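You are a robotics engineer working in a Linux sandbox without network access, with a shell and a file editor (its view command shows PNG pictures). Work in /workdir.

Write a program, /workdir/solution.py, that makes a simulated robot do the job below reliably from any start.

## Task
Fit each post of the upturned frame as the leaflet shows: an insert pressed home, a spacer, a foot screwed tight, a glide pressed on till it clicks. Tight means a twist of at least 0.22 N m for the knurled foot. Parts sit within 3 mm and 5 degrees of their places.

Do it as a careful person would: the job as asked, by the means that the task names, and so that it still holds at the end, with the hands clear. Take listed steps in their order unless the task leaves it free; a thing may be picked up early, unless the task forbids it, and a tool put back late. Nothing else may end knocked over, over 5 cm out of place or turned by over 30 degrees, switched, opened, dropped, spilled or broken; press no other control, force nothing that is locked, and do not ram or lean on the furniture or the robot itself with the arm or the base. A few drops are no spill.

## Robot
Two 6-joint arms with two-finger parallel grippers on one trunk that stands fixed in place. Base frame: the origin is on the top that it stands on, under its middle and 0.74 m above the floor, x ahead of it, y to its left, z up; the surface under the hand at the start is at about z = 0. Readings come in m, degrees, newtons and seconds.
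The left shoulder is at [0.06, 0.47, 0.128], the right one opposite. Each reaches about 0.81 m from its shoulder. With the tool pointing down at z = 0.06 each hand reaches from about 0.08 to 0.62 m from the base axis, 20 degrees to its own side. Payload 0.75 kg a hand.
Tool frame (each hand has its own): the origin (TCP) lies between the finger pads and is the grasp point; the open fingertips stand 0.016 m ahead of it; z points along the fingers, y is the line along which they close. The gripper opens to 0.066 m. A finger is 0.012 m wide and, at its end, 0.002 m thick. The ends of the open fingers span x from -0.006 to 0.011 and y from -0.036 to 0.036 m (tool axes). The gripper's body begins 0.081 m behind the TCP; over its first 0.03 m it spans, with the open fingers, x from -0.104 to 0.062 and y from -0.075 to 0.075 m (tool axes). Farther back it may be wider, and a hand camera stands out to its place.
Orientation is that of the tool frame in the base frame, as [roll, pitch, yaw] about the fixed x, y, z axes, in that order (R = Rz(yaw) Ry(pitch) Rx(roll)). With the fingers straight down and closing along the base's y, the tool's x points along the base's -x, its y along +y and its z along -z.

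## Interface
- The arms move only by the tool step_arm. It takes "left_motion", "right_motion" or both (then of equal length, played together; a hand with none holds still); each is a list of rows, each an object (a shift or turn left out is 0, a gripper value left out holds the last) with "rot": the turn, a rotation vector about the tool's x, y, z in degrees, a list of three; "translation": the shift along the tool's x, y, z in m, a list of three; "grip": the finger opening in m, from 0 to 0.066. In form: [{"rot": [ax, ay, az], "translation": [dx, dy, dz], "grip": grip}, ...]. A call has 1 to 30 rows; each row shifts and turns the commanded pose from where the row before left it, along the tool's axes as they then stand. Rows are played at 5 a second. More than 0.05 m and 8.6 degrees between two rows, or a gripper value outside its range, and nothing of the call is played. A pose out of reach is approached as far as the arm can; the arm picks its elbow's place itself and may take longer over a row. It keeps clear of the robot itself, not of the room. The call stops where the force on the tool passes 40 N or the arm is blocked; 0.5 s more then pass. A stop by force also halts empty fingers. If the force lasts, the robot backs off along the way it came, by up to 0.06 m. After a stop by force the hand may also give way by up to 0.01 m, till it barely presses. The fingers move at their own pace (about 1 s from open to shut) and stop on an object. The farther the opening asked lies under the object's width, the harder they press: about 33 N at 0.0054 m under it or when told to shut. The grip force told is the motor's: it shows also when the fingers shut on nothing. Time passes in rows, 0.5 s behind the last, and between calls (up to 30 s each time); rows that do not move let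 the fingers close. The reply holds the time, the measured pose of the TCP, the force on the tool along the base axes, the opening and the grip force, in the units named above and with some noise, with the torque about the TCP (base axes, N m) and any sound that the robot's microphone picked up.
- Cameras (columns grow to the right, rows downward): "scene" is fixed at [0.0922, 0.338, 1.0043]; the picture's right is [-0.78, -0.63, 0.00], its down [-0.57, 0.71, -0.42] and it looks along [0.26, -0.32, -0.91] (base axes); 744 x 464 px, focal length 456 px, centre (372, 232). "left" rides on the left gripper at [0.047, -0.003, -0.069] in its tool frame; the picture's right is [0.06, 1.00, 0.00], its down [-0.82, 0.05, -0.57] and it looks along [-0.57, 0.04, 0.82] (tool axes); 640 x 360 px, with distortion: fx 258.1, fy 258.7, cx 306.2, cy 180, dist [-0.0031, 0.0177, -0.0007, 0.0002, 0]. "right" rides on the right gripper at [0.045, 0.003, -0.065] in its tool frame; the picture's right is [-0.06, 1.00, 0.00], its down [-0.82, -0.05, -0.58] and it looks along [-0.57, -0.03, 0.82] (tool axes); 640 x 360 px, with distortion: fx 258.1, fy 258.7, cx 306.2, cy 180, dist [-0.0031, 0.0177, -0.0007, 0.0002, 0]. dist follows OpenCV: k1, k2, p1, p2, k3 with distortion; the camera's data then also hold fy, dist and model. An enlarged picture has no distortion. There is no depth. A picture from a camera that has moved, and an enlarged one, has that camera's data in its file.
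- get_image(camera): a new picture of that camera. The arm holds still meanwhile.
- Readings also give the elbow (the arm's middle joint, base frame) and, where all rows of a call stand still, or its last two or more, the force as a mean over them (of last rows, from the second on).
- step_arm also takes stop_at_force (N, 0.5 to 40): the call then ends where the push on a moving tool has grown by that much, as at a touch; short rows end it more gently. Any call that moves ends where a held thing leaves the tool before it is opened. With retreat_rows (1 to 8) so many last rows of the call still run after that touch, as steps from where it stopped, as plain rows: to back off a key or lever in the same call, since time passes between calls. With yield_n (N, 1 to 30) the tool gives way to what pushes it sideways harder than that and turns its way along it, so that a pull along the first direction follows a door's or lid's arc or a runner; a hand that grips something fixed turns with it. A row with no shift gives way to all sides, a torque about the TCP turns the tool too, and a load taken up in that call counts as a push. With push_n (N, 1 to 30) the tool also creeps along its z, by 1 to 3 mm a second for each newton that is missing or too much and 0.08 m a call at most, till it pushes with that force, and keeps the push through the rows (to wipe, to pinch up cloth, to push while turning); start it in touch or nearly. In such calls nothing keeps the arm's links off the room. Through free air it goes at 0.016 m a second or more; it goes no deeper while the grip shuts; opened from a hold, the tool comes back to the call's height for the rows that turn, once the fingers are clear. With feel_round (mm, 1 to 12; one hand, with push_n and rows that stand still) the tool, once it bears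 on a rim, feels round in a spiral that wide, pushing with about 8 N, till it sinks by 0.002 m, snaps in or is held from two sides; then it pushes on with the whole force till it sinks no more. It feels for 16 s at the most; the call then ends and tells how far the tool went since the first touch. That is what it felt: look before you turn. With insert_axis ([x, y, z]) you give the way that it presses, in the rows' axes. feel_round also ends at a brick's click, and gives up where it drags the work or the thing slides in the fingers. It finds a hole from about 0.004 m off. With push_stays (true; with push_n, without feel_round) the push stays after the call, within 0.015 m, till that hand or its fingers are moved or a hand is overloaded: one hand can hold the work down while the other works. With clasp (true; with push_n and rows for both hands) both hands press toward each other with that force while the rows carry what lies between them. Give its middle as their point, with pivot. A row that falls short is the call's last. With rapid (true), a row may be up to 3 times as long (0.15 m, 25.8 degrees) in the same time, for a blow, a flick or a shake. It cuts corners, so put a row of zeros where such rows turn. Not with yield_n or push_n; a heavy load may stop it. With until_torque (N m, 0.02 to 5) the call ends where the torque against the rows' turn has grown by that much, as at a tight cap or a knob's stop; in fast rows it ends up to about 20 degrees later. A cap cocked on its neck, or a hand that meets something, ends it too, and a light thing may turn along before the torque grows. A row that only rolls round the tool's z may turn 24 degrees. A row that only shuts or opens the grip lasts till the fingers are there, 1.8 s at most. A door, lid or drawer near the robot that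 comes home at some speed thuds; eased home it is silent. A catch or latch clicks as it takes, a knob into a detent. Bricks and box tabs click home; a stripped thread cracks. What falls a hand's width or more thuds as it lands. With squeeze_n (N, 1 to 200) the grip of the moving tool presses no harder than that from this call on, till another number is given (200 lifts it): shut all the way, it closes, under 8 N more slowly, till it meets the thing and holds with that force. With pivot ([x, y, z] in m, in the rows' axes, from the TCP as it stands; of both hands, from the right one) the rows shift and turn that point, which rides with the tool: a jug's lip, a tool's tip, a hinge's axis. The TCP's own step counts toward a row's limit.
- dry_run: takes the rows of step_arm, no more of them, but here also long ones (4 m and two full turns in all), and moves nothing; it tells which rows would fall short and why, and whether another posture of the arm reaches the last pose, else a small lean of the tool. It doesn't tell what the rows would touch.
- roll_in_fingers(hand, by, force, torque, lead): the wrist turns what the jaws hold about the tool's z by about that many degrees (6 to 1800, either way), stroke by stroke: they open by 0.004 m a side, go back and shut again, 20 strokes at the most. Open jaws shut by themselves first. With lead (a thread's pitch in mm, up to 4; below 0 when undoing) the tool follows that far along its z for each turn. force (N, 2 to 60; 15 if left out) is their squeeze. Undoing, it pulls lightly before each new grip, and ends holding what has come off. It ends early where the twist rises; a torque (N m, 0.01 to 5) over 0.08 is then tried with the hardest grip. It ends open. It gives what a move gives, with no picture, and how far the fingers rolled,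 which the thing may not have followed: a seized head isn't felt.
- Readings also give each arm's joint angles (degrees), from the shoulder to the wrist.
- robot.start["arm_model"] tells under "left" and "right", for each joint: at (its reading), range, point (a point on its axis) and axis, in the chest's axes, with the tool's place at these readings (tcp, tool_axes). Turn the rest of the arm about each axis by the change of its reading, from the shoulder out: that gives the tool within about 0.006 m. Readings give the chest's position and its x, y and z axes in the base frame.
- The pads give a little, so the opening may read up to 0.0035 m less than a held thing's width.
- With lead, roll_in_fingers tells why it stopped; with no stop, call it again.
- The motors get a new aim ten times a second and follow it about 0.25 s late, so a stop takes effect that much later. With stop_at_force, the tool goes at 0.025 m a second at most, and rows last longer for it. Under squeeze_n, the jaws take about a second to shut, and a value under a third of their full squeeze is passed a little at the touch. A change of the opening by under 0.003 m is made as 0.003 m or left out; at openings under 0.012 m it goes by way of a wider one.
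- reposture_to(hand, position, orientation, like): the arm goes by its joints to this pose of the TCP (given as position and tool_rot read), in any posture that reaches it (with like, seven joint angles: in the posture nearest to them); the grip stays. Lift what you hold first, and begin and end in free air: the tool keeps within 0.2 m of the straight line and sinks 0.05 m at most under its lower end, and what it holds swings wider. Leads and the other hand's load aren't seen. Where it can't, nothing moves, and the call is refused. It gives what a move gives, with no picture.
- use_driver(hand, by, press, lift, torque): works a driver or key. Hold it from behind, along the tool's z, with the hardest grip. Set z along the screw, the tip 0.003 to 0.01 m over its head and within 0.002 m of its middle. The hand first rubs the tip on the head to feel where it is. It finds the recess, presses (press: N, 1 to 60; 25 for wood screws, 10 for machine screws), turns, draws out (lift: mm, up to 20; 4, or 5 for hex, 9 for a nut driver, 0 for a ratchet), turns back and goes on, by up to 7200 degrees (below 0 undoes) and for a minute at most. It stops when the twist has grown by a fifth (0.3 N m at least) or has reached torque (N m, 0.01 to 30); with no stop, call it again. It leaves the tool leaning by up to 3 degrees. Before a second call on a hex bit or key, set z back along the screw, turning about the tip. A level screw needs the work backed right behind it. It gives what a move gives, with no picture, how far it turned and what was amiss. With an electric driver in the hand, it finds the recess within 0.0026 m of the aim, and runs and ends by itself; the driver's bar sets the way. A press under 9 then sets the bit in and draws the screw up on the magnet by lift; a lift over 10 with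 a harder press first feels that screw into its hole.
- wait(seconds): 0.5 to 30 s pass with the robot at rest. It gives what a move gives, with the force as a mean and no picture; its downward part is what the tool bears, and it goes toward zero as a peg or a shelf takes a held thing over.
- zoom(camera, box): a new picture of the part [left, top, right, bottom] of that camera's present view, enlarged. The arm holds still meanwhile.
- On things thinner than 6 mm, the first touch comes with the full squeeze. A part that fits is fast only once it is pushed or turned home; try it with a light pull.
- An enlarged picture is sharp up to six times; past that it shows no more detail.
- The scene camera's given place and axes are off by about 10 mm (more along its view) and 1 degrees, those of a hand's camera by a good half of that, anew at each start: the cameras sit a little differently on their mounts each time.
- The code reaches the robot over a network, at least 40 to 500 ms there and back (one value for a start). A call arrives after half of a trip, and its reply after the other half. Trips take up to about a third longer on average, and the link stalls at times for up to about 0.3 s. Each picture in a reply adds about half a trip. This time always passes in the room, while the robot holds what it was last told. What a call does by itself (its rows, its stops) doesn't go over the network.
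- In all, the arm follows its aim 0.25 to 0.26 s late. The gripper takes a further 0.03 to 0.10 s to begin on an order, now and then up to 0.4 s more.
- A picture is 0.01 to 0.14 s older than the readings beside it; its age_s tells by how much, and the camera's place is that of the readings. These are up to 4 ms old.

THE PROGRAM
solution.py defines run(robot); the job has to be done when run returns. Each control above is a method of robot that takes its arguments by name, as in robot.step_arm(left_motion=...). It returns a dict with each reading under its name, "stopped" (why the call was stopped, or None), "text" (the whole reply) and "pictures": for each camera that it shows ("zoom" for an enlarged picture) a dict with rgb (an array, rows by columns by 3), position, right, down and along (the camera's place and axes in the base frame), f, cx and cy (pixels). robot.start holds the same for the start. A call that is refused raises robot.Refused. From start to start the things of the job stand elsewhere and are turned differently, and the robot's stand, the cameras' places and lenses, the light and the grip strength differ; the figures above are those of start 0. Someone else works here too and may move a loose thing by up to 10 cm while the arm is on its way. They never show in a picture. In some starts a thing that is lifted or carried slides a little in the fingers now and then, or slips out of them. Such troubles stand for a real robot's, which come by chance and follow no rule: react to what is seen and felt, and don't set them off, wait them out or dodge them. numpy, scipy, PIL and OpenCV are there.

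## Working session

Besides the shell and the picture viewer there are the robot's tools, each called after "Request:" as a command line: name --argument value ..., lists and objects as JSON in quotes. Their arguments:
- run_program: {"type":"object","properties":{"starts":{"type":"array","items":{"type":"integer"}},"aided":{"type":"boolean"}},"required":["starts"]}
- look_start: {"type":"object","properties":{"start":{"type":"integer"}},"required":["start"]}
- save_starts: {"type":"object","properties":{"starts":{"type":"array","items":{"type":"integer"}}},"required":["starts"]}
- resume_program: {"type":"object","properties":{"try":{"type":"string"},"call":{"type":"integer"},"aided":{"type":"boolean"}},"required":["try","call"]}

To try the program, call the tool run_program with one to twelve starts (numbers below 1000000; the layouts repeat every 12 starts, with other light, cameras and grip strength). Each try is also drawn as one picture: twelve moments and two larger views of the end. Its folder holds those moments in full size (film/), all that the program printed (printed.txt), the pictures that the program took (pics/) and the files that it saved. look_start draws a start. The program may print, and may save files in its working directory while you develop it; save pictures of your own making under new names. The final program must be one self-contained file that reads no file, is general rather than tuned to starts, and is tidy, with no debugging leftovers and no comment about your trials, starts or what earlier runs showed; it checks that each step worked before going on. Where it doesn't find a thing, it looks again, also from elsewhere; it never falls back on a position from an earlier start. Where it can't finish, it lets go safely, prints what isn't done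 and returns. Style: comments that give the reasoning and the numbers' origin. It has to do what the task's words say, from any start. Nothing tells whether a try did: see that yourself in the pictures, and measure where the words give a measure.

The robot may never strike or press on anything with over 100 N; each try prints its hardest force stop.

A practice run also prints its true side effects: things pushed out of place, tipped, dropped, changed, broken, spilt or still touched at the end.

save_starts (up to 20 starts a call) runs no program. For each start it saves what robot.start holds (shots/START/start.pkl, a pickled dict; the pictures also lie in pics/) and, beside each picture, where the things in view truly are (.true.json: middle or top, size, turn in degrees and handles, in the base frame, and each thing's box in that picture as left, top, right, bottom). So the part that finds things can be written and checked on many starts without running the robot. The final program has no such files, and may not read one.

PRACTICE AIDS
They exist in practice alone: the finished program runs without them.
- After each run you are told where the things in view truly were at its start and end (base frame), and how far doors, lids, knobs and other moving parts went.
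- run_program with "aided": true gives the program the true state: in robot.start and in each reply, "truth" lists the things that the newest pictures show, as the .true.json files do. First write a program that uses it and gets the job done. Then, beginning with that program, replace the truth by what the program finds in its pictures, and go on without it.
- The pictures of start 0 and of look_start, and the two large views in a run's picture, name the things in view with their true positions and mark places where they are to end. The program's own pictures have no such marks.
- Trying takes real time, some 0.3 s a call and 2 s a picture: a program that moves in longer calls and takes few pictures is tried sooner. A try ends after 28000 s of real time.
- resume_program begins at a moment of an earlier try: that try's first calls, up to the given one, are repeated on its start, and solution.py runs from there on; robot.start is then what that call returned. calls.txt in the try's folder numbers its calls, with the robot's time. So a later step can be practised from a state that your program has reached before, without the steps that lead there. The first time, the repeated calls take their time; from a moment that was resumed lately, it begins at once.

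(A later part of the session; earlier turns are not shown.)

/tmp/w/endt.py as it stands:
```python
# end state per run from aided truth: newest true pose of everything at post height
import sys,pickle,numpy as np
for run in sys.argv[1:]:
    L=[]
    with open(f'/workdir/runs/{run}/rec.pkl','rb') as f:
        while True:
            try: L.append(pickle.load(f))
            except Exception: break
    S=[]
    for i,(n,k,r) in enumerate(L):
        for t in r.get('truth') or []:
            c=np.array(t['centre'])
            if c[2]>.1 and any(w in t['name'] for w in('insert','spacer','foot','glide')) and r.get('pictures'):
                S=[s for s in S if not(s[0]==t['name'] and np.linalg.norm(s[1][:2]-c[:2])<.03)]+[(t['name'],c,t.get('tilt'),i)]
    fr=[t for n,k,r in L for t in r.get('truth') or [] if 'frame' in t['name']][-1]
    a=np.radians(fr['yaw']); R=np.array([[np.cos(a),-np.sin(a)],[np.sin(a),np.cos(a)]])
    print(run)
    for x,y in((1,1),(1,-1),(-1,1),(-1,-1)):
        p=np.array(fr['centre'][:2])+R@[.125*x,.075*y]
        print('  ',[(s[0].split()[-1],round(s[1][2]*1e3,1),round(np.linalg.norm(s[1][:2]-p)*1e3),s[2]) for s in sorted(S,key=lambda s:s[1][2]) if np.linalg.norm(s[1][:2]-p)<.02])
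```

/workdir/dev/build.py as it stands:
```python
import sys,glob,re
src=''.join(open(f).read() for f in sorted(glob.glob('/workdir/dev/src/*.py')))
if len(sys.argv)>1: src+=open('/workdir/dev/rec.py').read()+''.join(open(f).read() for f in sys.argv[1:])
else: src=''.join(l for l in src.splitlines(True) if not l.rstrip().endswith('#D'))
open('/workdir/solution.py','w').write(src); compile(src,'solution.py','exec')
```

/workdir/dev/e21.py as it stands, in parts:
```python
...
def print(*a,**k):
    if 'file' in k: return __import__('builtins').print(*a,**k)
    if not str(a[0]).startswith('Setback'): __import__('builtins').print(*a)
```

Request:
run_program --starts '[27,41,42,43,44,50]' --aided true

```text
start 27: the program ran to its end; ended at 2803 s after 1308 calls; force stops 0; side effects: none; picture: runs/028_start27/film.png
truly, at the start (base frame, m): upturned stool frame middle [0.232, 0.18, 0.06], turned 166.0 degrees; brass spacer middle [0.605, 0.41, 0.006], turned -21.0 degrees; brass spacer middle [0.451, 0.252, 0.006], turned 116.0 degrees; brass spacer middle [0.329, 0.422, 0.006], turned 106.0 degrees; push-in insert middle [0.47, 0.366, 0.015], turned 10.0 degrees; knurled foot middle [0.281, -0.027, 0.02], turned 1.0 degrees; rubber glide middle [0.426, 0.018, 0.006], turned 177.0 degrees; push-in insert middle [0.462, 0.16, 0.015], turned -166.0 degrees; knurled foot middle [0.437, -0.045, 0.02], turned -24.0 degrees; rubber glide middle [0.35, -0.023, 0.006], turned 17.0 degrees; push-in insert middle [0.219, 0.379, 0.015], turned 40.0 degrees; knurled foot middle [0.143, -0.061, 0.02], turned 45.0 degrees; rubber glide middle [0.471, 0.094, 0.006], turned -175.0 degrees; push-in insert middle [0.405, 0.433, 0.015], turned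 -93.0 degrees; knurled foot middle [0.455, -0.136, 0.02], turned 20.0 degrees; rubber glide middle [0.627, -0.174, 0.006], turned 161.0 degrees
truly, at the end (base frame, m): upturned stool frame middle [0.231, 0.182, 0.06], turned 167.0 degrees; brass spacer middle [0.37, 0.225, 0.132], turned -169.0 degrees; brass spacer middle [0.335, 0.079, 0.132], turned 39.0 degrees; brass spacer middle [0.127, 0.284, 0.132], turned 16.0 degrees; brass spacer middle [0.092, 0.138, 0.132], turned -137.0 degrees; push-in insert middle [0.092, 0.138, 0.115], turned -13.0 degrees; knurled foot middle [0.37, 0.226, 0.14], turned 166.0 degrees; rubber glide middle [0.335, 0.08, 0.16], turned -177.0 degrees; push-in insert middle [0.37, 0.226, 0.115], turned -104.0 degrees; knurled foot middle [0.127, 0.284, 0.14], turned -64.0 degrees; rubber glide middle [0.127, 0.284, 0.16], turned -12.0 degrees; push-in insert middle [0.127, 0.284, 0.115], turned -13.0 degrees; knurled foot middle [0.092, 0.138, 0.14], turned 60.0 degrees; rubber glide middle [0.092, 0.138, 0.16], turned 155.0 degrees; push-in insert middle [0.335, 0.08, 0.115], turned -104.0 degrees; knurled foot middle [0.335, 0.08, 0.14], turned 34.0 degrees
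Setback: the spacer is no longer where it was.
Setback: the fingers closed to 0 mm, not on the foot.
Setback: the foot is no longer where it was.
Setback: the foot lies differently now.
Setback: the foot has slipped out of the fingers.

start 41: the program ran to its end; ended at 2754 s after 1262 calls; force stops 0; side effects: none; picture: runs/028_start41/film.png
truly, at the start (base frame, m): upturned stool frame middle [0.332, 0.12, 0.06], turned -90.0 degrees; brass spacer middle [0.33, 0.371, 0.006], turned -10.0 degrees; brass spacer middle [0.395, 0.38, 0.006], turned 64.0 degrees; brass spacer middle [0.222, 0.435, 0.006], turned 99.0 degrees; push-in insert middle [0.469, 0.427, 0.015], turned 177.0 degrees; knurled foot middle [0.139, 0.172, 0.02], turned -178.0 degrees; rubber glide middle [0.477, -0.131, 0.006], turned 125.0 degrees; push-in insert middle [0.313, 0.47, 0.015], turned -120.0 degrees; knurled foot middle [0.117, -0.21, 0.023], turned 83.0 degrees; rubber glide middle [0.472, -0.04, 0.006], turned 146.0 degrees; push-in insert middle [0.254, 0.346, 0.015], turned 7.0 degrees; knurled foot middle [0.326, -0.103, 0.02], turned -122.0 degrees; rubber glide middle [0.559, -0.151, 0.006], turned 84.0 degrees; push-in insert middle [0.195, 0.27, 0.015], turned -173.0 degrees; knurled foot middle [0.217, -0.183, 0.024], turned -93.0 degrees; rubber glide middle [0.501, -0.224, 0.006], turned 149.0 degrees
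truly, at the end (base frame, m): upturned stool frame middle [0.332, 0.12, 0.06], turned -90.0 degrees; brass spacer middle [0.407, -0.005, 0.132], turned -139.0 degrees; brass spacer middle [0.407, 0.245, 0.132], turned -3.0 degrees; push-in insert middle [0.257, -0.005, 0.115], turned 90.0 degrees; knurled foot middle [0.256, 0.245, 0.14], turned -104.0 degrees; rubber glide middle [0.256, 0.245, 0.16], turned 136.0 degrees; push-in insert middle [0.406, 0.245, 0.115], turned -90.0 degrees; knurled foot middle [0.406, 0.245, 0.14], turned 166.0 degrees; rubber glide middle [0.406, 0.245, 0.16], turned 13.0 degrees; push-in insert middle [0.256, 0.245, 0.115], turned -179.0 degrees; knurled foot middle [0.257, -0.005, 0.14], turned -78.0 degrees; rubber glide middle [0.407, -0.005, 0.16], turned 97.0 degrees; push-in insert middle [0.407, -0.005, 0.115], turned 90.0 degrees; knurled foot middle [0.407, -0.005, 0.14], turned -109.0 degrees; rubber glide middle [0.257, -0.005, 0.16], turned -150.0 degrees; short tube middle [0.285, -0.43, 0.013], turned 0.0 degrees
Setback: the spacer has slipped out of the fingers.
Setback: the foot is no longer where it was.

start 42: the program ran to its end; ended at 2561 s after 1075 calls; force stops 0; side effects: none; picture: runs/028_start42/film.png
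truly, at the start (base frame, m): upturned stool frame middle [0.323, 0.223, 0.06], turned -90.0 degrees; brass spacer middle [0.233, 0.424, 0.006], turned 39.0 degrees; brass spacer middle [0.655, 0.456, 0.006], turned -130.0 degrees; brass spacer middle [0.471, 0.345, 0.006], turned 166.0 degrees; brass spacer middle [0.516, 0.522, 0.006], turned -102.0 degrees; push-in insert middle [0.395, 0.471, 0.015], turned -5.0 degrees; knurled foot middle [0.139, 0.156, 0.02], turned 176.0 degrees; rubber glide middle [0.429, -0.024, 0.006], turned 77.0 degrees; push-in insert middle [0.259, 0.551, 0.015], turned 47.0 degrees; knurled foot middle [0.14, 0.017, 0.02], turned -89.0 degrees; rubber glide middle [0.442, -0.132, 0.006], turned -96.0 degrees; push-in insert middle [0.45, 0.538, 0.015], turned -62.0 degrees; knurled foot middle [0.462, 0.155, 0.02], turned 167.0 degrees; rubber glide middle [0.48, 0.071, 0.006], turned -173.0 degrees; push-in insert middle [0.393, 0.602, 0.015], turned 10.0 degrees; knurled foot middle [0.338, 0.016, 0.02], turned 65.0 degrees
truly, at the end (base frame, m): upturned stool frame middle [0.322, 0.224, 0.06], turned -90.0 degrees; push-in insert middle [0.247, 0.099, 0.115], turned 0.0 degrees; knurled foot middle [0.397, 0.099, 0.14], turned -106.0 degrees; rubber glide middle [0.247, 0.099, 0.16], turned -65.0 degrees; push-in insert middle [0.397, 0.099, 0.115], turned -90.0 degrees; knurled foot middle [0.247, 0.099, 0.14], turned 93.0 degrees; rubber glide middle [0.397, 0.099, 0.16], turned 16.0 degrees; short tube middle [0.285, -0.33, 0.013], turned 0.0 degrees; short tube middle [0.445, -0.33, 0.013], turned 0.0 degrees; welding leaflet middle [0.639, -0.565, 0.133], turned -90.0 degrees; long tube middle [0.365, -0.26, 0.013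], turned 0.0 degrees; clamp strap middle [0.425, -0.8, 0.006], turned -90.0 degrees; long tube middle [0.365, -0.2, 0.013], turned 0.0 degrees; stop block middle [0.26, -0.865, 0.009], turned -90.0 degrees; clamp strap middle [0.425, -0.856, 0.006], turned -90.0 degrees
Setback: the fingers closed to 0 mm, not on the insert.
Setback: the insert is no longer where it was.

start 43: the program ran to its end; ended at 2716 s after 1121 calls; force stops 0; side effects: none; picture: runs/028_start43/film.png
truly, at the start (base frame, m): upturned stool frame middle [0.335, 0.115, 0.06], turned -90.0 degrees; brass spacer middle [0.284, 0.3, 0.006], turned -56.0 degrees; brass spacer middle [0.421, 0.375, 0.006], turned 114.0 degrees; brass spacer middle [0.455, 0.487, 0.006], turned -162.0 degrees; brass spacer middle [0.457, 0.44, 0.006], turned -85.0 degrees; push-in insert middle [0.058, 0.326, 0.015], turned 109.0 degrees; knurled foot middle [0.171, 0.051, 0.02], turned -126.0 degrees; rubber glide middle [0.484, 0.004, 0.006], turned -142.0 degrees; push-in insert middle [0.118, 0.249, 0.015], turned 43.0 degrees; knurled foot middle [0.42, -0.22, 0.02], turned -10.0 degrees; rubber glide middle [0.469, -0.1, 0.006], turned -3.0 degrees; push-in insert middle [0.245, 0.463, 0.015], turned 119.0 degrees; knurled foot middle [0.164, -0.048, 0.02], turned 135.0 degrees; rubber glide middle [0.399, -0.14, 0.006], turned 21.0 degrees; push-in insert middle [0.167, 0.132, 0.015], turned -117.0 degrees; knurled foot middle [0.113, -0.158, 0.02], turned 97.0 degrees
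truly, at the end (base frame, m): upturned stool frame middle [0.335, 0.115, 0.06], turned -90.0 degrees; push-in insert middle [0.259, 0.24, 0.115], turned 91.0 degrees; knurled foot middle [0.409, 0.241, 0.14], turned -172.0 degrees; rubber glide middle [0.259, 0.24, 0.16], turned -83.0 degrees; push-in insert middle [0.409, 0.241, 0.115], turned 90.0 degrees; knurled foot middle [0.26, -0.01, 0.14], turned 16.0 degrees; rubber glide middle [0.409, 0.241, 0.16], turned -50.0 degrees; push-in insert middle [0.41, -0.009, 0.115], turned -90.0 degrees; knurled foot middle [0.259, 0.24, 0.14], turned -75.0 degrees; rubber glide middle [0.26, -0.01, 0.16], turned 68.0 degrees; push-in insert middle [0.26, -0.01, 0.115], turned -90.0 degrees; knurled foot middle [0.41, -0.009, 0.14], turned 35.0 degrees; rubber glide middle [0.41, -0.009, 0.16], turned 141.0 degrees; short tube middle [0.285, -0.43, 0.013], turned 0.0 degrees; short tube middle [0.445, -0.43, 0.013], turned 0.0 degrees; long tube middle [0.365, -0.36, 0.013], turned 0.0 degrees

start 44: the program ran to its end; ended at 2611 s after 1179 calls; force stops 0; side effects: none; picture: runs/028_start44/film.png
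truly, at the start (base frame, m): upturned stool frame middle [0.342, 0.123, 0.06], turned -89.0 degrees; brass spacer middle [0.243, 0.305, 0.006], turned 105.0 degrees; brass spacer middle [0.638, 0.387, 0.006], turned -111.0 degrees; brass spacer middle [0.205, 0.254, 0.006], turned 161.0 degrees; push-in insert middle [0.19, 0.371, 0.015], turned 66.0 degrees; knurled foot middle [0.145, 0.162, 0.02], turned -66.0 degrees; rubber glide middle [0.466, -0.118, 0.006], turned -14.0 degrees; push-in insert middle [0.47, 0.34, 0.015], turned -122.0 degrees; knurled foot middle [0.157, -0.15, 0.02], turned 105.0 degrees; rubber glide middle [0.537, -0.189, 0.006], turned 132.0 degrees; push-in insert middle [0.401, 0.379, 0.015], turned -77.0 degrees; knurled foot middle [0.18, -0.027, 0.02], turned -153.0 degrees; rubber glide middle [0.481, 0.012, 0.006], turned 24.0 degrees; push-in insert middle [0.299, 0.404, 0.015], turned -171.0 degrees; knurled foot middle [0.442, -0.22, 0.02], turned 20.0 degrees; rubber glide middle [0.332, -0.061, 0.006], turned -170.0 degrees
truly, at the end (base frame, m): upturned stool frame middle [0.342, 0.122, 0.06], turned -89.0 degrees; push-in insert middle [0.269, -0.004, 0.115], turned 1.0 degrees; knurled foot middle [0.265, 0.246, 0.14], turned -50.0 degrees; rubber glide middle [0.265, 0.246, 0.16], turned 61.0 degrees; push-in insert middle [0.415, 0.248, 0.115], turned -179.0 degrees; knurled foot middle [0.419, -0.002, 0.14], turned 90.0 degrees; rubber glide middle [0.269, -0.004, 0.16], turned -168.0 degrees; push-in insert middle [0.265, 0.246, 0.115], turned -179.0 degrees; knurled foot middle [0.415, 0.248, 0.14], turned -149.0 degrees; rubber glide middle [0.415, 0.248, 0.16], turned 105.0 degrees; push-in insert middle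 [0.419, -0.002, 0.115], turned -89.0 degrees; knurled foot middle [0.269, -0.004, 0.14], turned 66.0 degrees; rubber glide middle [0.419, -0.002, 0.16], turned 176.0 degrees; short tube middle [0.285, -0.43, 0.013], turned 0.0 degrees; short tube middle [0.445, -0.43, 0.013], turned 0.0 degrees; long tube middle [0.365, -0.36, 0.013], turned 0.0 degrees
Setback: the fingers closed to 0 mm, not on the spacer.
Setback: the spacer is no longer where it was.

start 50: the program ran to its end; ended at 2767 s after 1201 calls; force stops 0; side effects: none; picture: runs/028_start50/film.png
truly, at the start (base frame, m): upturned stool frame middle [0.411, 0.098, 0.06], turned 87.0 degrees; brass spacer middle [0.427, 0.299, 0.006], turned 38.0 degrees; brass spacer middle [0.306, 0.437, 0.006], turned -21.0 degrees; brass spacer middle [0.305, 0.345, 0.006], turned 24.0 degrees; brass spacer middle [0.415, 0.367, 0.006], turned -177.0 degrees; push-in insert middle [0.484, 0.473, 0.015], turned 116.0 degrees; knurled foot middle [0.635, -0.161, 0.02], turned -69.0 degrees; rubber glide middle [0.4, -0.146, 0.006], turned -73.0 degrees; push-in insert middle [0.205, 0.299, 0.015], turned -156.0 degrees; knurled foot middle [0.17, 0.0, 0.02], turned 51.0 degrees; rubber glide middle [0.434, -0.219, 0.006], turned 14.0 degrees; push-in insert middle [0.241, 0.18, 0.015], turned 155.0 degrees; knurled foot middle [0.485, -0.139, 0.02], turned 36.0 degrees; rubber glide middle [0.241, 0.048, 0.006], turned 159.0 degrees; push-in insert middle [0.365, 0.301, 0.015], turned -166.0 degrees; knurled foot middle [0.136, -0.162, 0.02], turned 72.0 degrees
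truly, at the end (base frame, m): upturned stool frame middle [0.411, 0.099, 0.06], turned 88.0 degrees; push-in insert middle [0.49, 0.222, 0.115], turned 178.0 degrees; knurled foot middle [0.482, -0.028, 0.14], turned -57.0 degrees; rubber glide middle [0.49, 0.222, 0.16], turned 29.0 degrees; push-in insert middle [0.34, 0.227, 0.115], turned -92.0 degrees; knurled foot middle [0.34, 0.227, 0.14], turned 91.0 degrees; rubber glide middle [0.332, -0.023, 0.16], turned 43.0 degrees; push-in insert middle [0.482, -0.028, 0.115], turned 179.0 degrees; knurled foot middle [0.332, -0.023, 0.14], turned 48.0 degrees; rubber glide middle [0.34, 0.227, 0.16], turned -68.0 degrees; push-in insert middle [0.332, -0.023, 0.115], turned 179.0 degrees; knurled foot middle [0.49, 0.222, 0.14], turned -119.0 degrees; rubber glide middle [0.482, -0.028, 0.16], turned -72.0 degrees; short tube middle [0.285, -0.43, 0.013], turned 0.0 degrees; short tube middle [0.445, -0.43, 0.013], turned 0.0 degrees; long tube middle [0.365, -0.36, 0.013], turned 0.0 degrees
```

```bash
cd /workdir; python /tmp/w/endt.py 028_start27 028_start41 028_start42 028_start43 028_start44 028_start50; for d in runs/028_*; do echo $d $(grep -E "^stage|^end |Traceback" $d/out.txt | cut -c1-40 | tr '\n' ';'); done
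```

```text
028_start27
   [('insert', np.float64(115.0), 1, 0), ('spacer', np.float64(132.0), 1, 0), ('foot', np.float64(140.0), 1, 0), ('glide', np.float64(160.0), 1, 0)]
   [('insert', np.float64(115.0), 1, 0), ('spacer', np.float64(132.0), 1, 0), ('foot', np.float64(140.0), 1, 0), ('glide', np.float64(160.0), 1, 0)]
   [('insert', np.float64(115.0), 1, 0), ('spacer', np.float64(132.0), 2, 0), ('foot', np.float64(140.0), 1, 0), ('glide', np.float64(160.0), 1, 0)]
   [('insert', np.float64(115.0), 1, 0), ('spacer', np.float64(132.0), 2, 0), ('foot', np.float64(140.0), 1, 0), ('glide', np.float64(160.0), 1, 0)]
028_start41
   [('insert', np.float64(115.0), 0, 0), ('spacer', np.float64(132.0), 0, 0), ('foot', np.float64(140.0), 0, 0), ('glide', np.float64(160.0), 0, 0)]
   [('insert', np.float64(115.0), 0, 0), ('spacer', np.float64(132.0), 0, 0), ('foot', np.float64(140.0), 0, 0), ('glide', np.float64(160.0), 0, 0)]
   [('insert', np.float64(115.0), 1, 0), ('spacer', np.float64(132.0), 0, 0), ('foot', np.float64(140.0), 1, 0), ('glide', np.float64(160.0), 1, 0)]
   [('insert', np.float64(115.0), 1, 0), ('spacer', np.float64(132.0), 0, 0), ('foot', np.float64(140.0), 1, 0), ('glide', np.float64(160.0), 1, 0)]
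028_start42
   [('insert', np.float64(115.0), 0, 0), ('spacer', np.float64(132.0), 0, 0), ('foot', np.float64(140.0), 0, 0)]
   [('insert', np.float64(115.0), 0, 0), ('spacer', np.float64(132.0), 1, 0), ('foot', np.float64(140.0), 0, 0), ('glide', np.float64(160.0), 0, 0)]
   [('insert', np.float64(115.0), 0, 0), ('spacer', np.float64(132.0), 0, 0), ('foot', np.float64(140.0), 0, 0), ('glide', np.float64(160.0), 0, 0)]
   [('insert', np.float64(115.0), 0, 0), ('spacer', np.float64(132.0), 1, 0), ('foot', np.float64(140.0), 0, 0), ('glide', np.float64(160.0), 0, 0)]
028_start43
   [('insert', np.float64(115.0), 1, 0), ('spacer', np.float64(132.0), 1, 0), ('foot', np.float64(140.0), 1, 0), ('glide', np.float64(160.0), 1, 0)]
   [('insert', np.float64(115.0), 0, 0), ('spacer', np.float64(132.0), 1, 0), ('foot', np.float64(140.0), 0, 0), ('glide', np.float64(160.0), 0, 0)]
   [('insert', np.float64(115.0), 1, 0), ('spacer', np.float64(132.0), 1, 0), ('foot', np.float64(140.0), 1, 0), ('glide', np.float64(160.0), 1, 0)]
   [('insert', np.float64(115.0), 1, 0), ('spacer', np.float64(132.0), 1, 0), ('foot', np.float64(140.0), 1, 0), ('glide', np.float64(160.0), 1, 0)]
028_start44
   [('insert', np.float64(115.0), 0, 0), ('spacer', np.float64(132.0), 1, 0), ('foot', np.float64(140.0), 0, 0), ('glide', np.float64(160.0), 0, 0)]
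   [('insert', np.float64(115.0), 0, 0), ('spacer', np.float64(132.0), 0, 0), ('foot', np.float64(140.0), 0, 0), ('glide', np.float64(160.0), 0, 0)]
   [('insert', np.float64(115.0), 0, 0), ('spacer', np.float64(132.0), 0, 0), ('foot', np.float64(140.0), 0, 0), ('glide', np.float64(160.0), 0, 0)]
   [('insert', np.float64(115.0), 0, 0), ('spacer', np.float64(132.0), 0, 0), ('foot', np.float64(140.0), 0, 0), ('glide', np.float64(160.0), 0, 0)]
028_start50
   [('insert', np.float64(115.0), 1, 0), ('spacer', np.float64(132.0), 1, 0), ('foot', np.float64(140.0), 1, 0), ('glide', np.float64(160.0), 1, 0)]
   [('insert', np.float64(115.0), 1, 0), ('spacer', np.float64(132.0), 0, 0), ('foot', np.float64(140.0), 1, 0), ('glide', np.float64(160.0), 1, 0)]
   [('insert', np.float64(115.0), 0, 0), ('spacer', np.float64(132.0), 1, 0), ('foot', np.float64(140.0), 0, 0), ('glide', np.float64(160.0), 0, 0)]
   [('insert', np.float64(115.0), 1, 0), ('spacer', np.float64(132.0), 1, 0), ('foot', np.float64(140.0), 1, 0), ('glide', np.float64(160.0), 1, 0)]
runs/028_start27 stage frame 2;stage left 13;stage right 26;stage leaflet 27 0.57 [0.5322 0.1361] -0;stage block 27 [np.float64(0.72)];end 1308 2802.6 3365 228 347;
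runs/028_start41 stage frame 2;stage left 10;stage right 18;stage leaflet 19 0.68 [0.541 0.1249] 0.;stage block 19 [np.float64(0.75)];end 1262 2754.4 3422 198 347;
runs/028_start42 stage frame 1;stage left 12;stage right 22;stage leaflet 23 0.68 [0.5312 0.2105] 1.;stage block 23 [np.float64(0.91)];end 1075 2560.8 3016 136 353;
runs/028_start43 stage frame 2;stage left 10;stage right 18;stage leaflet 19 0.61 [0.5342 0.1162] 0.;stage block 19 [np.float64(0.98)];end 1121 2716.1 3303 151 346;
runs/028_start44 stage frame 1;stage left 9;stage right 20;stage leaflet 21 0.63 [0.5439 0.1206] 0.;stage block 21 [np.float64(0.98)];end 1179 2610.9 3227 166 352;
runs/028_start50 stage frame 1;stage left 9;stage right 17;stage leaflet 18 0.72 [0.5371 0.1149] 0.;stage block 18 [np.float64(0.95)];end 1201 2766.9 3460 131 326;
```

```bash
cd /workdir; grep -E "top .* glide|snap" runs/028_start42/out.txt | tail -14 | cut -c1-170; cd dev; python build.py; cd ..; wc -l solution.py; awk 'length>120' solution.py | wc -l; grep -nE "#D|\bP\(|CK\(|truth|open\(|pickle|start [0-9]|trial|earlier run|\bruns?\b" solution.py | head -20; sed -n 1,45p solution.py
```

```text
    ! 256 snap None
    ! 302 snap None
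  top 907 glide (np.float64(0.95), np.float32(0.99), [0.0, -0.1, 2.0, 0.0]) (np.float64(0.98), np.float32(1.0), [0.3, -0.4, 1.5, 1.8]) [('s', [397, 349, 132], 0), ('i', [
    ! 915 snap None
  top 921 glide (np.float64(1.0), np.float32(1.0), [0.0, 0.0, 0.7, 0.0]) (np.float64(0.96), np.float32(1.0), [0.3, 0.1, 0.5, 1.8]) [('s', [397, 349, 132], 0), ('i', [397,
  top 958 glide (np.float64(0.72), np.float32(1.0), [0.0, 0.1, 0.6, 0.0]) (np.float64(0.96), np.float32(1.0), [-0.1, 0.9, 2.3, 1.9]) [('s', [248, 99, 132], 0), ('i', [247
    ! 966 snap None
  top 972 glide (np.float64(0.91), np.float32(1.0), [-0.0, 0.1, -0.1, 0.1]) (np.float64(0.98), np.float32(1.0), [-0.2, 0.6, 1.3, 2.3]) [('s', [248, 99, 132], 0), ('i', [2
  top 1001 glide (np.float64(0.94), np.float32(1.0), [-0.1, -0.1, 1.3, 0.0]) (np.float64(0.96), np.float32(1.0), [-0.1, -0.3, 1.5, 2.4]) [('s', [247, 348, 132], 0), ('f',
    ! 1010 snap None
  top 1016 glide (np.float64(0.98), np.float32(1.0), [0.0, 0.0, 0.7, 0.0]) (np.float64(1.0), np.float32(1.0), [0.2, -0.0, 0.6, 2.4]) [('s', [247, 348, 132], 0), ('f', [24
  top 1054 glide (np.float64(0.96), np.float32(1.0), [0.0, 0.0, 2.9, 0.0]) (np.float64(0.98), np.float32(1.0), [0.2, 0.0, 2.7, 1.5]) [('s', [397, 99, 132], 0), ('f', [397
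    ! 1063 snap None
  top 1069 glide (np.float64(0.97), np.float32(1.0), [-0.1, 0.1, 1.4, 0.1]) (np.float64(0.98), np.float32(1.0), [-0.2, 0.2, 2.4, 2.6]) [('s', [397, 99, 132], 0), ('f', [3
2490 solution.py
0
757:        A joint that is only nudged sticks and jumps, so each one gets a run-up that is longer than
2484:def run(robot):
"""Fit the four posts of an upturned stool frame, each with insert, spacer, foot and glide.

The arms' readings are off by millimetres and degrees, anew at each start, while the parts have to
meet within about 1 mm. So the program
1. finds the frame with the hand cameras and measures each arm's errors on it;
2. finds the parts by their colour and outline, however they lie;
3. goes through the leaflet's steps: four inserts, four spacers, four feet, four glides. It looks at
   a part before taking it, in the hand, and on its post. Inserts and glides are pressed till they
   are heard to snap in, and feet are turned till they resist with more than the twist asked for.
Whatever goes wrong raises Trouble. The hands are then cleared, and the work goes on from what the
cameras show.

Lengths are in m and angles in radians unless something else is said.
"""

import contextlib
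import copy
import functools
import itertools

import cv2
import numpy as np
from scipy.optimize import least_squares, linear_sum_assignment
from scipy.spatial.transform import Rotation

MM = 0.001
DEG = np.pi / 180
UP = np.array([0.0, 0.0, 1.0])


class Trouble(Exception):
    """A step did not work out; the text says what was seen or felt."""


class NotFound(Trouble):
    """A search of the whole table has not turned a part up."""


# ---------------------------------------------------------------------------
# Poses (4 x 4 matrices)
# ---------------------------------------------------------------------------

def pose(rotation=np.eye(3), position=(0, 0, 0)):
    matrix = np.eye(4)
    matrix[:3, :3], matrix[:3, 3] = rotation, position
```

```bash
cd /workdir; python - <<'E'
import ast,re,collections
src=open('solution.py').read(); t=ast.parse(src)
names=collections.Counter(re.findall(r'[A-Za-z_]\w*',re.sub(r'#.*','',src)))
defs=[n.name for n in ast.walk(t) if isinstance(n,(ast.FunctionDef,ast.ClassDef))]+[x.id for n in t.body if isinstance(n,ast.Assign) for tg in n.targets for x in ast.walk(tg) if isinstance(x,ast.Name)]+[a.asname or a.name for n in t.body if isinstance(n,(ast.Import,ast.ImportFrom)) for a in n.names]
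print('unused',[d for d in defs if names[d]<2 and not d.startswith('__')])
for f in ast.walk(t):
    if isinstance(f,ast.FunctionDef):
        st={x.id for x in ast.walk(f) if isinstance(x,ast.Name) and isinstance(x.ctx,ast.Store)}|{a.arg for a in f.args.args}
        ld={x.id for x in ast.walk(f) if isinstance(x,ast.Name) and isinstance(x.ctx,ast.Load)}
        u=st-ld-{'_','self'}
        if u: print(f.name,u)
import builtins
glob=set(defs)|set(dir(builtins))
for f in t.body:
    if isinstance(f,(ast.FunctionDef,ast.ClassDef)):
        loc={x.id for x in ast.walk(f) if isinstance(x,ast.Name) and isinstance(x.ctx,ast.Store)}|{a.arg for a in ast.walk(f) if isinstance(a,ast.arg)}|{h.name for h in ast.walk(f) if isinstance(h,ast.ExceptHandler)}
        und={x.id for x in ast.walk(f) if isinstance(x,ast.Name) and isinstance(x.ctx,ast.Load)}-loc-glob
        if und: print('UNDEFINED',f.name,und)
E
cat dev/src/70_hands.py | grep -v '#D$'
```

```text
unused []
likely_places {'score'}


# ---------------------------------------------------------------------------
# Taking and carrying parts
# ---------------------------------------------------------------------------

TIP_CORNERS = FINGERTIP + np.array([[5.5, 0, 0], [-5.5, 0, 0]]) * MM
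STEEPEST = 52 * DEG      # tilted more, the hand's camera would meet the table
PLAY = 22 * MM           # how much wider than a part the fingers open round it
TIGHT_PLAY = 11 * MM     # the same where there is little room
# Angles between the fingers and a part's axis: those at which it can be stood upright, with the
# camera above or below, and those at which it has to be handed over first.
STANDING_HOLDS = np.array([0, 10, 20, 30, 40, 50, -20]) * DEG
LEANING_HOLDS = np.array([-35, -50]) * DEG
HANDING_HOLDS = np.array([180, -160, -140, 160, 110, -110, 130, -125, 100, -100]) * DEG
ALL_HOLDS = np.arange(-180, 180, 5) * DEG


def hold_for(kind, angle, deeper=0.0):
    """A part's pose in the tool frame if the fingers come at its band so far off its axis."""
    tool = turn_y(np.pi - angle)
    tip = kind.middle + max(5 * MM, kind.middle[2] - kind.tips) * tool[:3, 2]
    if np.cos(angle) > 0.1:
        tip[2] = max(tip[2], kind.tips + TIP_CORNERS[:, 0].std() * abs(np.sin(angle)))
    return inverse(shift(*tip - deeper * UP) @ tool @ shift(*-FINGERTIP))


class Load:
    """A part in a hand; `hold` is its pose in the tool frame."""

    def __init__(self, arm, kind, hold):
        self.arm, self.kind, self.hold, self.width = arm, kind, hold, kind.width

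    @property
    def lean(self):
        """How it can be put down: upright if it is held from above, else as suits the fingers best."""
        angle = np.pi - lean(self.hold)
        return 0 if angle < STEEPEST else min(self.kind.leans, key=lambda resting: abs(resting - angle))

    def part(self, tool=None):
        part = Part(self.kind, (self.arm.tool if tool is None else tool) @ self.hold)
        if self.kind is GLIDES:
            part.shape = glide_shape(min(self.arm.opening, self.kind.width) / MM)
        return part

    def spheres(self):
        rim = place(self.hold, self.kind.skin[::6])
        return np.c_[rim, np.full(len(rim), 1 * MM)]

    def is_held(self):
        # The pads give, so the opening reads up to 3.5 mm under the width.
        return -6 * MM < self.arm.opening - self.width < 2 * MM

    def sight(self):
        """Look, and correct the hold: the part can slide and pitch between the pads. Gives the view."""
        view = self.arm.look()
        tool = self.arm.tool_at(view.joints)
        fit = sight(view, self.part(tool), tool @ shift(*FINGERTIP),
                    spread((1.5, 1, 1.5), (1.5, 1.5, 2)), spread((4, 0.7, 5), (1, 8, 1)))
        if fit.quality > 0.5:
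            self.hold = inverse(tool) @ fit.pose
        return view


class Way:
    """A tool pose that has a part at its place, and the joint angles to look at that place from."""

    def __init__(self, arm, hold, tool, look, cost, play=PLAY):
        self.arm, self.hold, self.tool, self.look, self.cost, self.play = arm, hold, tool, look, cost, play


def look_joints(arm, tool, height):
    """Joint angles back along the fingers, from which the camera sees the place of a tool pose."""
    # An empty hand has it in mid picture; a load has to be moved out of the line of sight.
    aside = -15 * MM if arm.load else 5 * MM
    pivot = shift(*tool[:3, 3]) @ turn_z(heading(tool[:3, 3] - arm.shoulder))
    for swing in np.array([0, 8, 16]) * DEG:
        joints = arm.joints_for(pivot @ turn_y(-swing) @ inverse(pivot) @ tool @ shift(aside, 0, -height))
        if joints is not None:
            return joints
    return None


def headroom(tool, floor):
    """By how much a tool pose has to be raised for the fingertips to stay above a height."""
    return max(0, floor - place(tool, TIP_CORNERS)[:, 2].min())


def tool_for(at, hold, spin):
    """The tool pose that has a part at a pose, spun about its axis; the fingertips stay off the table."""
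    tool = at @ turn_z(spin) @ inverse(hold)
    return shift(z=headroom(tool, 2.5 * MM)) @ tool


def nearest_tool(kind, at, hold, near):
    """Of the tool poses that have a part at a pose, the one most like another."""
    spins = np.arange(0, 360, 1 if kind.round else 90) * DEG
    return tool_for(at, hold, max(spins, key=lambda spin: np.trace(
        (at @ turn_z(spin) @ inverse(hold))[:3, :3].T @ near[:3, :3])))


def best_way(room, arm, kind, at, hold, ignore=(), cramped=False):
    """The best way in which an arm can come down to have a part at a pose, or None.

    Where it is cramped, the search is finer, the fingers open less, and half the margin has to do.
    """
    step, play, least_gap = (5, TIGHT_PLAY, -BODY_MARGIN / 2) if cramped else (15, PLAY, 2 * MM)
    options = []
    for spin in np.arange(0, 360, step if kind.round else 90) * DEG:
        tool = tool_for(at, hold, spin)
        if abs(tool[2, 1]) < np.sin(12 * DEG) and -tool[2, 2] > np.cos(STEEPEST):
            path = [arm.joints_for(tool), arm.joints_for(shift(z=kind.travel + 12 * MM) @ tool)]
            if path[0] is not None and path[1] is not None:
                path.append(look_joints(arm, tool, kind.travel + 55 * MM))
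                if path[2] is not None and np.abs(np.diff(path, axis=0)).max() < 40 * DEG:
                    options.append((tool, path))
    if not options:
        return None
    gaps = room.clearance(arm, [joints for _, path in options for joints in path],
                          kind.width + play, ignore).reshape(-1, 3).min(axis=1)
    found = []
    for (tool, path), gap in zip(options, gaps):
        # Room to spare counts most; then steep fingers, an unrolled forearm and a bent elbow, which
        # keep the arm exact. Places where the fingers have met something before count against a way.
        cost = (max(0, 18 - gap / MM) + (np.pi - lean(tool)) / DEG / 5 + abs(path[0][3]) / DEG / 6
                + abs(path[0][5]) / DEG / 40 + max(0, 30 - path[1][2] / DEG) / 2)
        cost += sum(40 * (tool[:3, 1] @ other[:3, 1]) ** 2 for other in room.balked if distance(tool, other) < 30 * MM)
        if gap > least_gap:
            found.append(Way(arm, hold, tool, path[2], cost, play))
    return min(found, key=lambda way: way.cost, default=None)


def ways_by_hold(room, kind, at, angles, ignore=(), cramped=False):
    """The best way for each arm and angle of hold that has one."""
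    found = {(arm, angle): best_way(room, arm, kind, at, hold_for(kind, angle), ignore, cramped)
             for arm in room.arms for angle in angles}
    return {key: way for key, way in found.items() if way}


def is_allowed(room, way, opening):
    """Near its own body, the robot has to be asked whether it will take a way."""
    arm = way.arm
    if min(thing.gap(way.tool[:3, 3]) for thing in room.robot) > 80 * MM:
        return True
    return arm.is_allowed([way.look, arm.solve_true(shift(z=-2 * MM) @ way.tool, way.look)], opening)


def ways_to_take(room, part):
    """Ways to take a loose part by arm and angle of hold, of the most convenient sort."""
    ignore = [part] + room.blocks * bool(room.floor(part.middle))
    if part.failed_grasps < 3:
        for angles in STANDING_HOLDS, LEANING_HOLDS, HANDING_HOLDS, ALL_HOLDS:
            ways = ways_by_hold(room, part.kind, part.pose, angles, ignore, cramped=angles is ALL_HOLDS)
            keys = sorted(ways, key=lambda key: ways[key].cost)[:2 * len(STANDING_HOLDS)]
            ways = {key: ways[key] for key in keys if is_allowed(room, ways[key], part.kind.width + ways[key].play)}
            if ways:
                return ways
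    return {}


def grasp(arm, part, squeeze=None, any_width=False):
    """Shut the fingers on a part that lies between them; the pads centre it and set it square."""
    kind, seen = part.kind, inverse(arm.tool) @ part.pose
    x, _, z = place(seen, kind.middle)
    load = Load(arm, kind, shift(x, 0, z) @ turn_y(np.arctan2(seen[0, 2], seen[2, 2])) @ shift(*-kind.middle))
    arm.grip(0, squeeze_n=squeeze or kind.squeeze)
    if any_width:
        load.width = max(arm.opening + 2 * MM, 10 * MM)
    if not load.is_held():
        raise Trouble(f"the fingers closed to {arm.opening / MM:.0f} mm, not on the {kind.name}")
    return load


def release(arm, way):
    """Open the fingers, and rise clear of the part to where it can be seen."""
    width, arm.load = arm.load.width, None
    arm.grip(min(width + way.play, OPEN))
    arm.go(shift(z=25 * MM) @ arm.tool_at(arm.goal))
    arm.follow([way.look], 0.6)


def pick_up(way, part, tool, any_width=False):
    """From the way's look, come down to a tool pose, grip a part there and lift it."""
    arm, above = way.arm, shift(z=part.kind.travel + 12 * MM) @ tool
    arm.go(above, pace=0.6)
    arm.come_down_to(tool, 1.3 * MM)
    arm.load = grasp(arm, part, any_width=any_width)
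    arm.go(above, pace=0.3)
    arm.follow([way.look], 0.6)
    return arm.load


def look_closely(room, way, part, radius=14 * MM):
    """Go to the way's look and correct a loose part's pose; someone may have moved it."""
    room.travel(way.arm, way.look)
    seen = find_part(room, [way.arm.look()], part.kind, level(part.floor, part.middle[:2]), radius, contrast=0.2)
    room.lost_at = part.middle
    if seen is None:
        room.loose.remove(part)
        if part.kind is FEET and lean(part.pose) > 30 * DEG:
            room.false_feet.append(part.middle)
        raise Trouble(f"the {part.kind.name} is no longer where it was")
    part.pose = seen.pose


def has_strayed(way, tool, angle):
    """Whether a corrected tool pose is turned too far from a way's, or is at the end of a joint."""
    turned = np.abs(to_vector(inverse(way.tool) @ tool)[3:]).max()
    return turned > angle or way.arm.joints_for(tool, spare=3 * DEG) is None


def take(room, way, part):
    """Look at a loose part from near by, and pick it up."""
    arm, kind = way.arm, part.kind
    arm.grip(kind.width + way.play)
    part.failed_grasps += 1
    room.balked.append(way.tool)
    look_closely(room, way, part)
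    tool = nearest_tool(kind, part.pose, way.hold, way.tool)
    if has_strayed(way, tool, 15 * DEG) or distance(way.tool, tool) > 8 * MM:
        room.balked.pop()
        raise Trouble(f"the {kind.name} lies differently now")
    try:
        return pick_up(way, part, tool)
    finally:
        # Once the fingers have held it, it is no longer there, whatever has happened since.
        if arm.load:
            room.balked.pop()
            room.loose.remove(part)


def way_to_nudge(room, part):
    """A way to set the shut fingertips on or behind a part, and a stroke that gains it room."""
    kind, random = part.kind, np.random.default_rng(len(room.balked))
    others = [thing for thing in room.robot + room.everything() if thing is not part]
    skin = place(part.pose, kind.skin)
    top = skin[skin[:, 2] > skin[:, 2].max() - 1 * MM].mean(axis=0)
    has_hole = kind in (INSERTS, SPACERS) and abs(part.pose[2, 2]) > 0.9

    def rate(numbers):
        direction, azimuth, tilt, roll, on_top, side = numbers
        arm, along = room.arms[int(side > 0)], turn_z(direction)[:3, 0]
        stroke, behind = 30 * MM * along, ((part.middle - skin) @ along).max() + 8 * MM
        tip = top if on_top > 0 else [*(part.middle - behind * along)[:2], part.floor + 6 * MM]
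        tool = shift(*tip) @ tool_attitude(azimuth, tilt) @ turn_x(roll) @ shift(*-FINGERTIP)
        if arm.joints_for(tool) is None or lean(tool) < np.pi - STEEPEST:
            return None
        path = [arm.joints_for(move @ tool) for move in (shift(z=25 * MM), np.eye(4), shift(*stroke))]
        path.append(look_joints(arm, tool, 60 * MM))
        if any(joints is None for joints in path) or np.abs(np.diff(path, axis=0)).max() > 40 * DEG:
            return None
        gaps = np.min([thing.gap(part.middle + np.outer(np.linspace(0, 1, 5), stroke)) for thing in others], axis=0)
        if gaps[1:].min() < min(gaps[0], kind.width) - 1 * MM:
            return None
        # The hand's room counts more than the part's gain. A tip on top takes it along for sure only
        # if it hooks into a hole.
        room_left = room.clearance(arm, path, 0, [part]).min()
        cost = (3 * max(0, 12 - room_left / MM) - (min(gaps[-1], 60 * MM) - min(gaps[0], 60 * MM)) / MM
                + 15 * (on_top > 0 and not has_hole)
                + sum(10 for other in room.balked if np.abs(other - tool).max() < 0.15))
        return Way(arm, np.eye(4), tool, path[3], cost), stroke, room_left, numbers

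    # Ways are drawn at random, and then again and again round the best so far.
    found, drawn = [], random.uniform(-1, 1, (2500, 6)) * [np.pi, np.pi, 45 * DEG, 30 * DEG, 1, 1]
    for _ in range(4):
        found = sorted(found + list(filter(None, map(rate, drawn))), key=lambda entry: entry[0].cost)
        drawn = [numbers + random.normal(size=6) * [12, 12, 6, 6, 0, 0] * DEG
                 for *_, numbers in found[:30] for _ in range(8)]
    for way, stroke, room_left, _ in found[:300:6]:
        if room_left > 2 * MM and is_allowed(room, way, 0):
            return way, stroke
    return None, None


def nudge(room, part):
    """Shift a part that the fingers cannot get round to where there is more room."""
    way, stroke = way_to_nudge(room, part)
    if way is None:
        # It is looked for afresh, in case it lies otherwise than it seemed.
        room.loose.remove(part)
        room.lost_at = part.middle
        raise Trouble(f"no hand can get at the {part.kind.name}")
    arm, before = way.arm, part.middle
    room.balked.append(way.tool)
    arm.grip(0, squeeze_n=15)
    look_closely(room, way, part)
    tool = shift(*(part.middle - before)[:2]) @ way.tool
    arm.go(shift(z=25 * MM) @ tool, pace=0.6)
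    arm.come_down_to(shift(z=4 * MM) @ tool, 1 * MM)
    arm.sink_to(shift(z=-2 * MM) @ tool)
    # Near its base the arm gives only 1 mm for 15 N, and a part that is pressed hard does not slide.
    relief = shift(z=max(0, arm.reading("ft_force")[2] - 8) / 15 * MM) @ arm.tool_at(arm.goal)
    arm.go(relief, shift(*stroke) @ relief, pace=0.1, stop_at_force=20)
    arm.back_off()
    part.pose, part.failed_grasps = shift(*0.7 * stroke) @ part.pose, 0
    look_closely(room, way, part, radius=28 * MM)


def gap_between_hands(first, second, opening):
    """How far two hands are apart at these tool poses."""
    spheres = np.vstack([finger_spheres(opening), HAND_BODY])
    centres, radii = spheres[:, :3], spheres[:, 3]
    spans = np.linalg.norm(place(first, centres)[:, None] - place(second, centres), axis=2)
    return (spans - radii[:, None] - radii).min()


def meeting(room, load, taker):
    """Where two hands can meet with their fingers crossed: joint angles of the giver, and a way for the taker."""
    kind, giver, hold = load.kind, load.arm, hold_for(load.kind, 0)
    options = []
    for x, spin, cross in itertools.product((0.28, 0.36), np.arange(0, 360, 15) * DEG, (1, -1)):
        # The part is held high between the arms, with its upper end towards the taker.
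        at = shift(x, 0, 0.34) @ turn_x(-np.sign(taker.shoulder[1]) * np.pi / 2) @ turn_z(spin) @ shift(*-kind.middle)
        giving = at @ inverse(load.hold)
        taking = at @ turn_z(heading(load.hold[1, :2]) + (1 + cross) * np.pi / 2) @ inverse(hold)
        postures = [giver.joints_for(giving), taker.joints_for(taking), look_joints(taker, taking, 60 * MM)]
        if all(joints is not None for joints in postures) and np.abs(postures[1] - postures[2]).max() < 40 * DEG:
            gap = min(gap_between_hands(giving, taking, kind.width + PLAY),
                      *room.clearance(giver, postures[:1], OPEN), *room.clearance(taker, postures[1:], OPEN))
            cost = max(0, 15 - gap / MM) + sum(abs(joints[3]) + abs(joints[5]) for joints in postures) / DEG / 60
            if gap > 2 * MM:
                options.append((postures[0], Way(taker, hold, taking, postures[2], cost)))
    if not options:
        raise Trouble(f"the hands cannot meet to turn the {kind.name} over")
    return min(options, key=lambda option: option[1].cost)


def hand_over(room, load):
    """Pass a part that is held from below or from the side to the other hand, which takes it from above."""
    kind, giver = load.kind, load.arm
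    taker = room.arms[1 - room.arms.index(giver)]
    joints, way = meeting(room, load, taker)
    room.travel(giver, joints)
    taker.grip(kind.width + PLAY)
    room.move(taker, way.look)
    load.sight()
    part = load.part()
    # Each arm's errors were measured with the hand pointing down; here they are larger.
    fit = sight(taker.look(), part, part.pose @ shift(*kind.middle),
                spread((3, 3, 3), (2, 2, 3)), spread((7, 7, 4), (2, 2, 3)))
    if fit.quality < 0.55:
        raise Trouble(f"the {taker.side} camera does not make out the {kind.name} in the other hand")
    part.pose = fit.pose
    tool = nearest_tool(kind, part.pose, way.hold, way.tool)
    try:
        taker.go(tool @ shift(z=-25 * MM))
        taker.come_down_to(tool, 1.3 * MM, back=-tool[:3, 2])
        taker.load, giver.load = grasp(taker, part), None
    finally:
        # Whichever hand is empty now lets go and draws straight back.
        empty = taker if giver.load else giver
        empty.grip(kind.width + PLAY)
        empty.go(empty.tool_at(empty.goal) @ shift(z=-70 * MM))
    room.park(giver)
    taker.load.sight()
    return taker.load
```

```bash
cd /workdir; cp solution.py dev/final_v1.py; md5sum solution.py
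```

```text
f933aac16f229fe6769d68d15d8adfdb  solution.py
```

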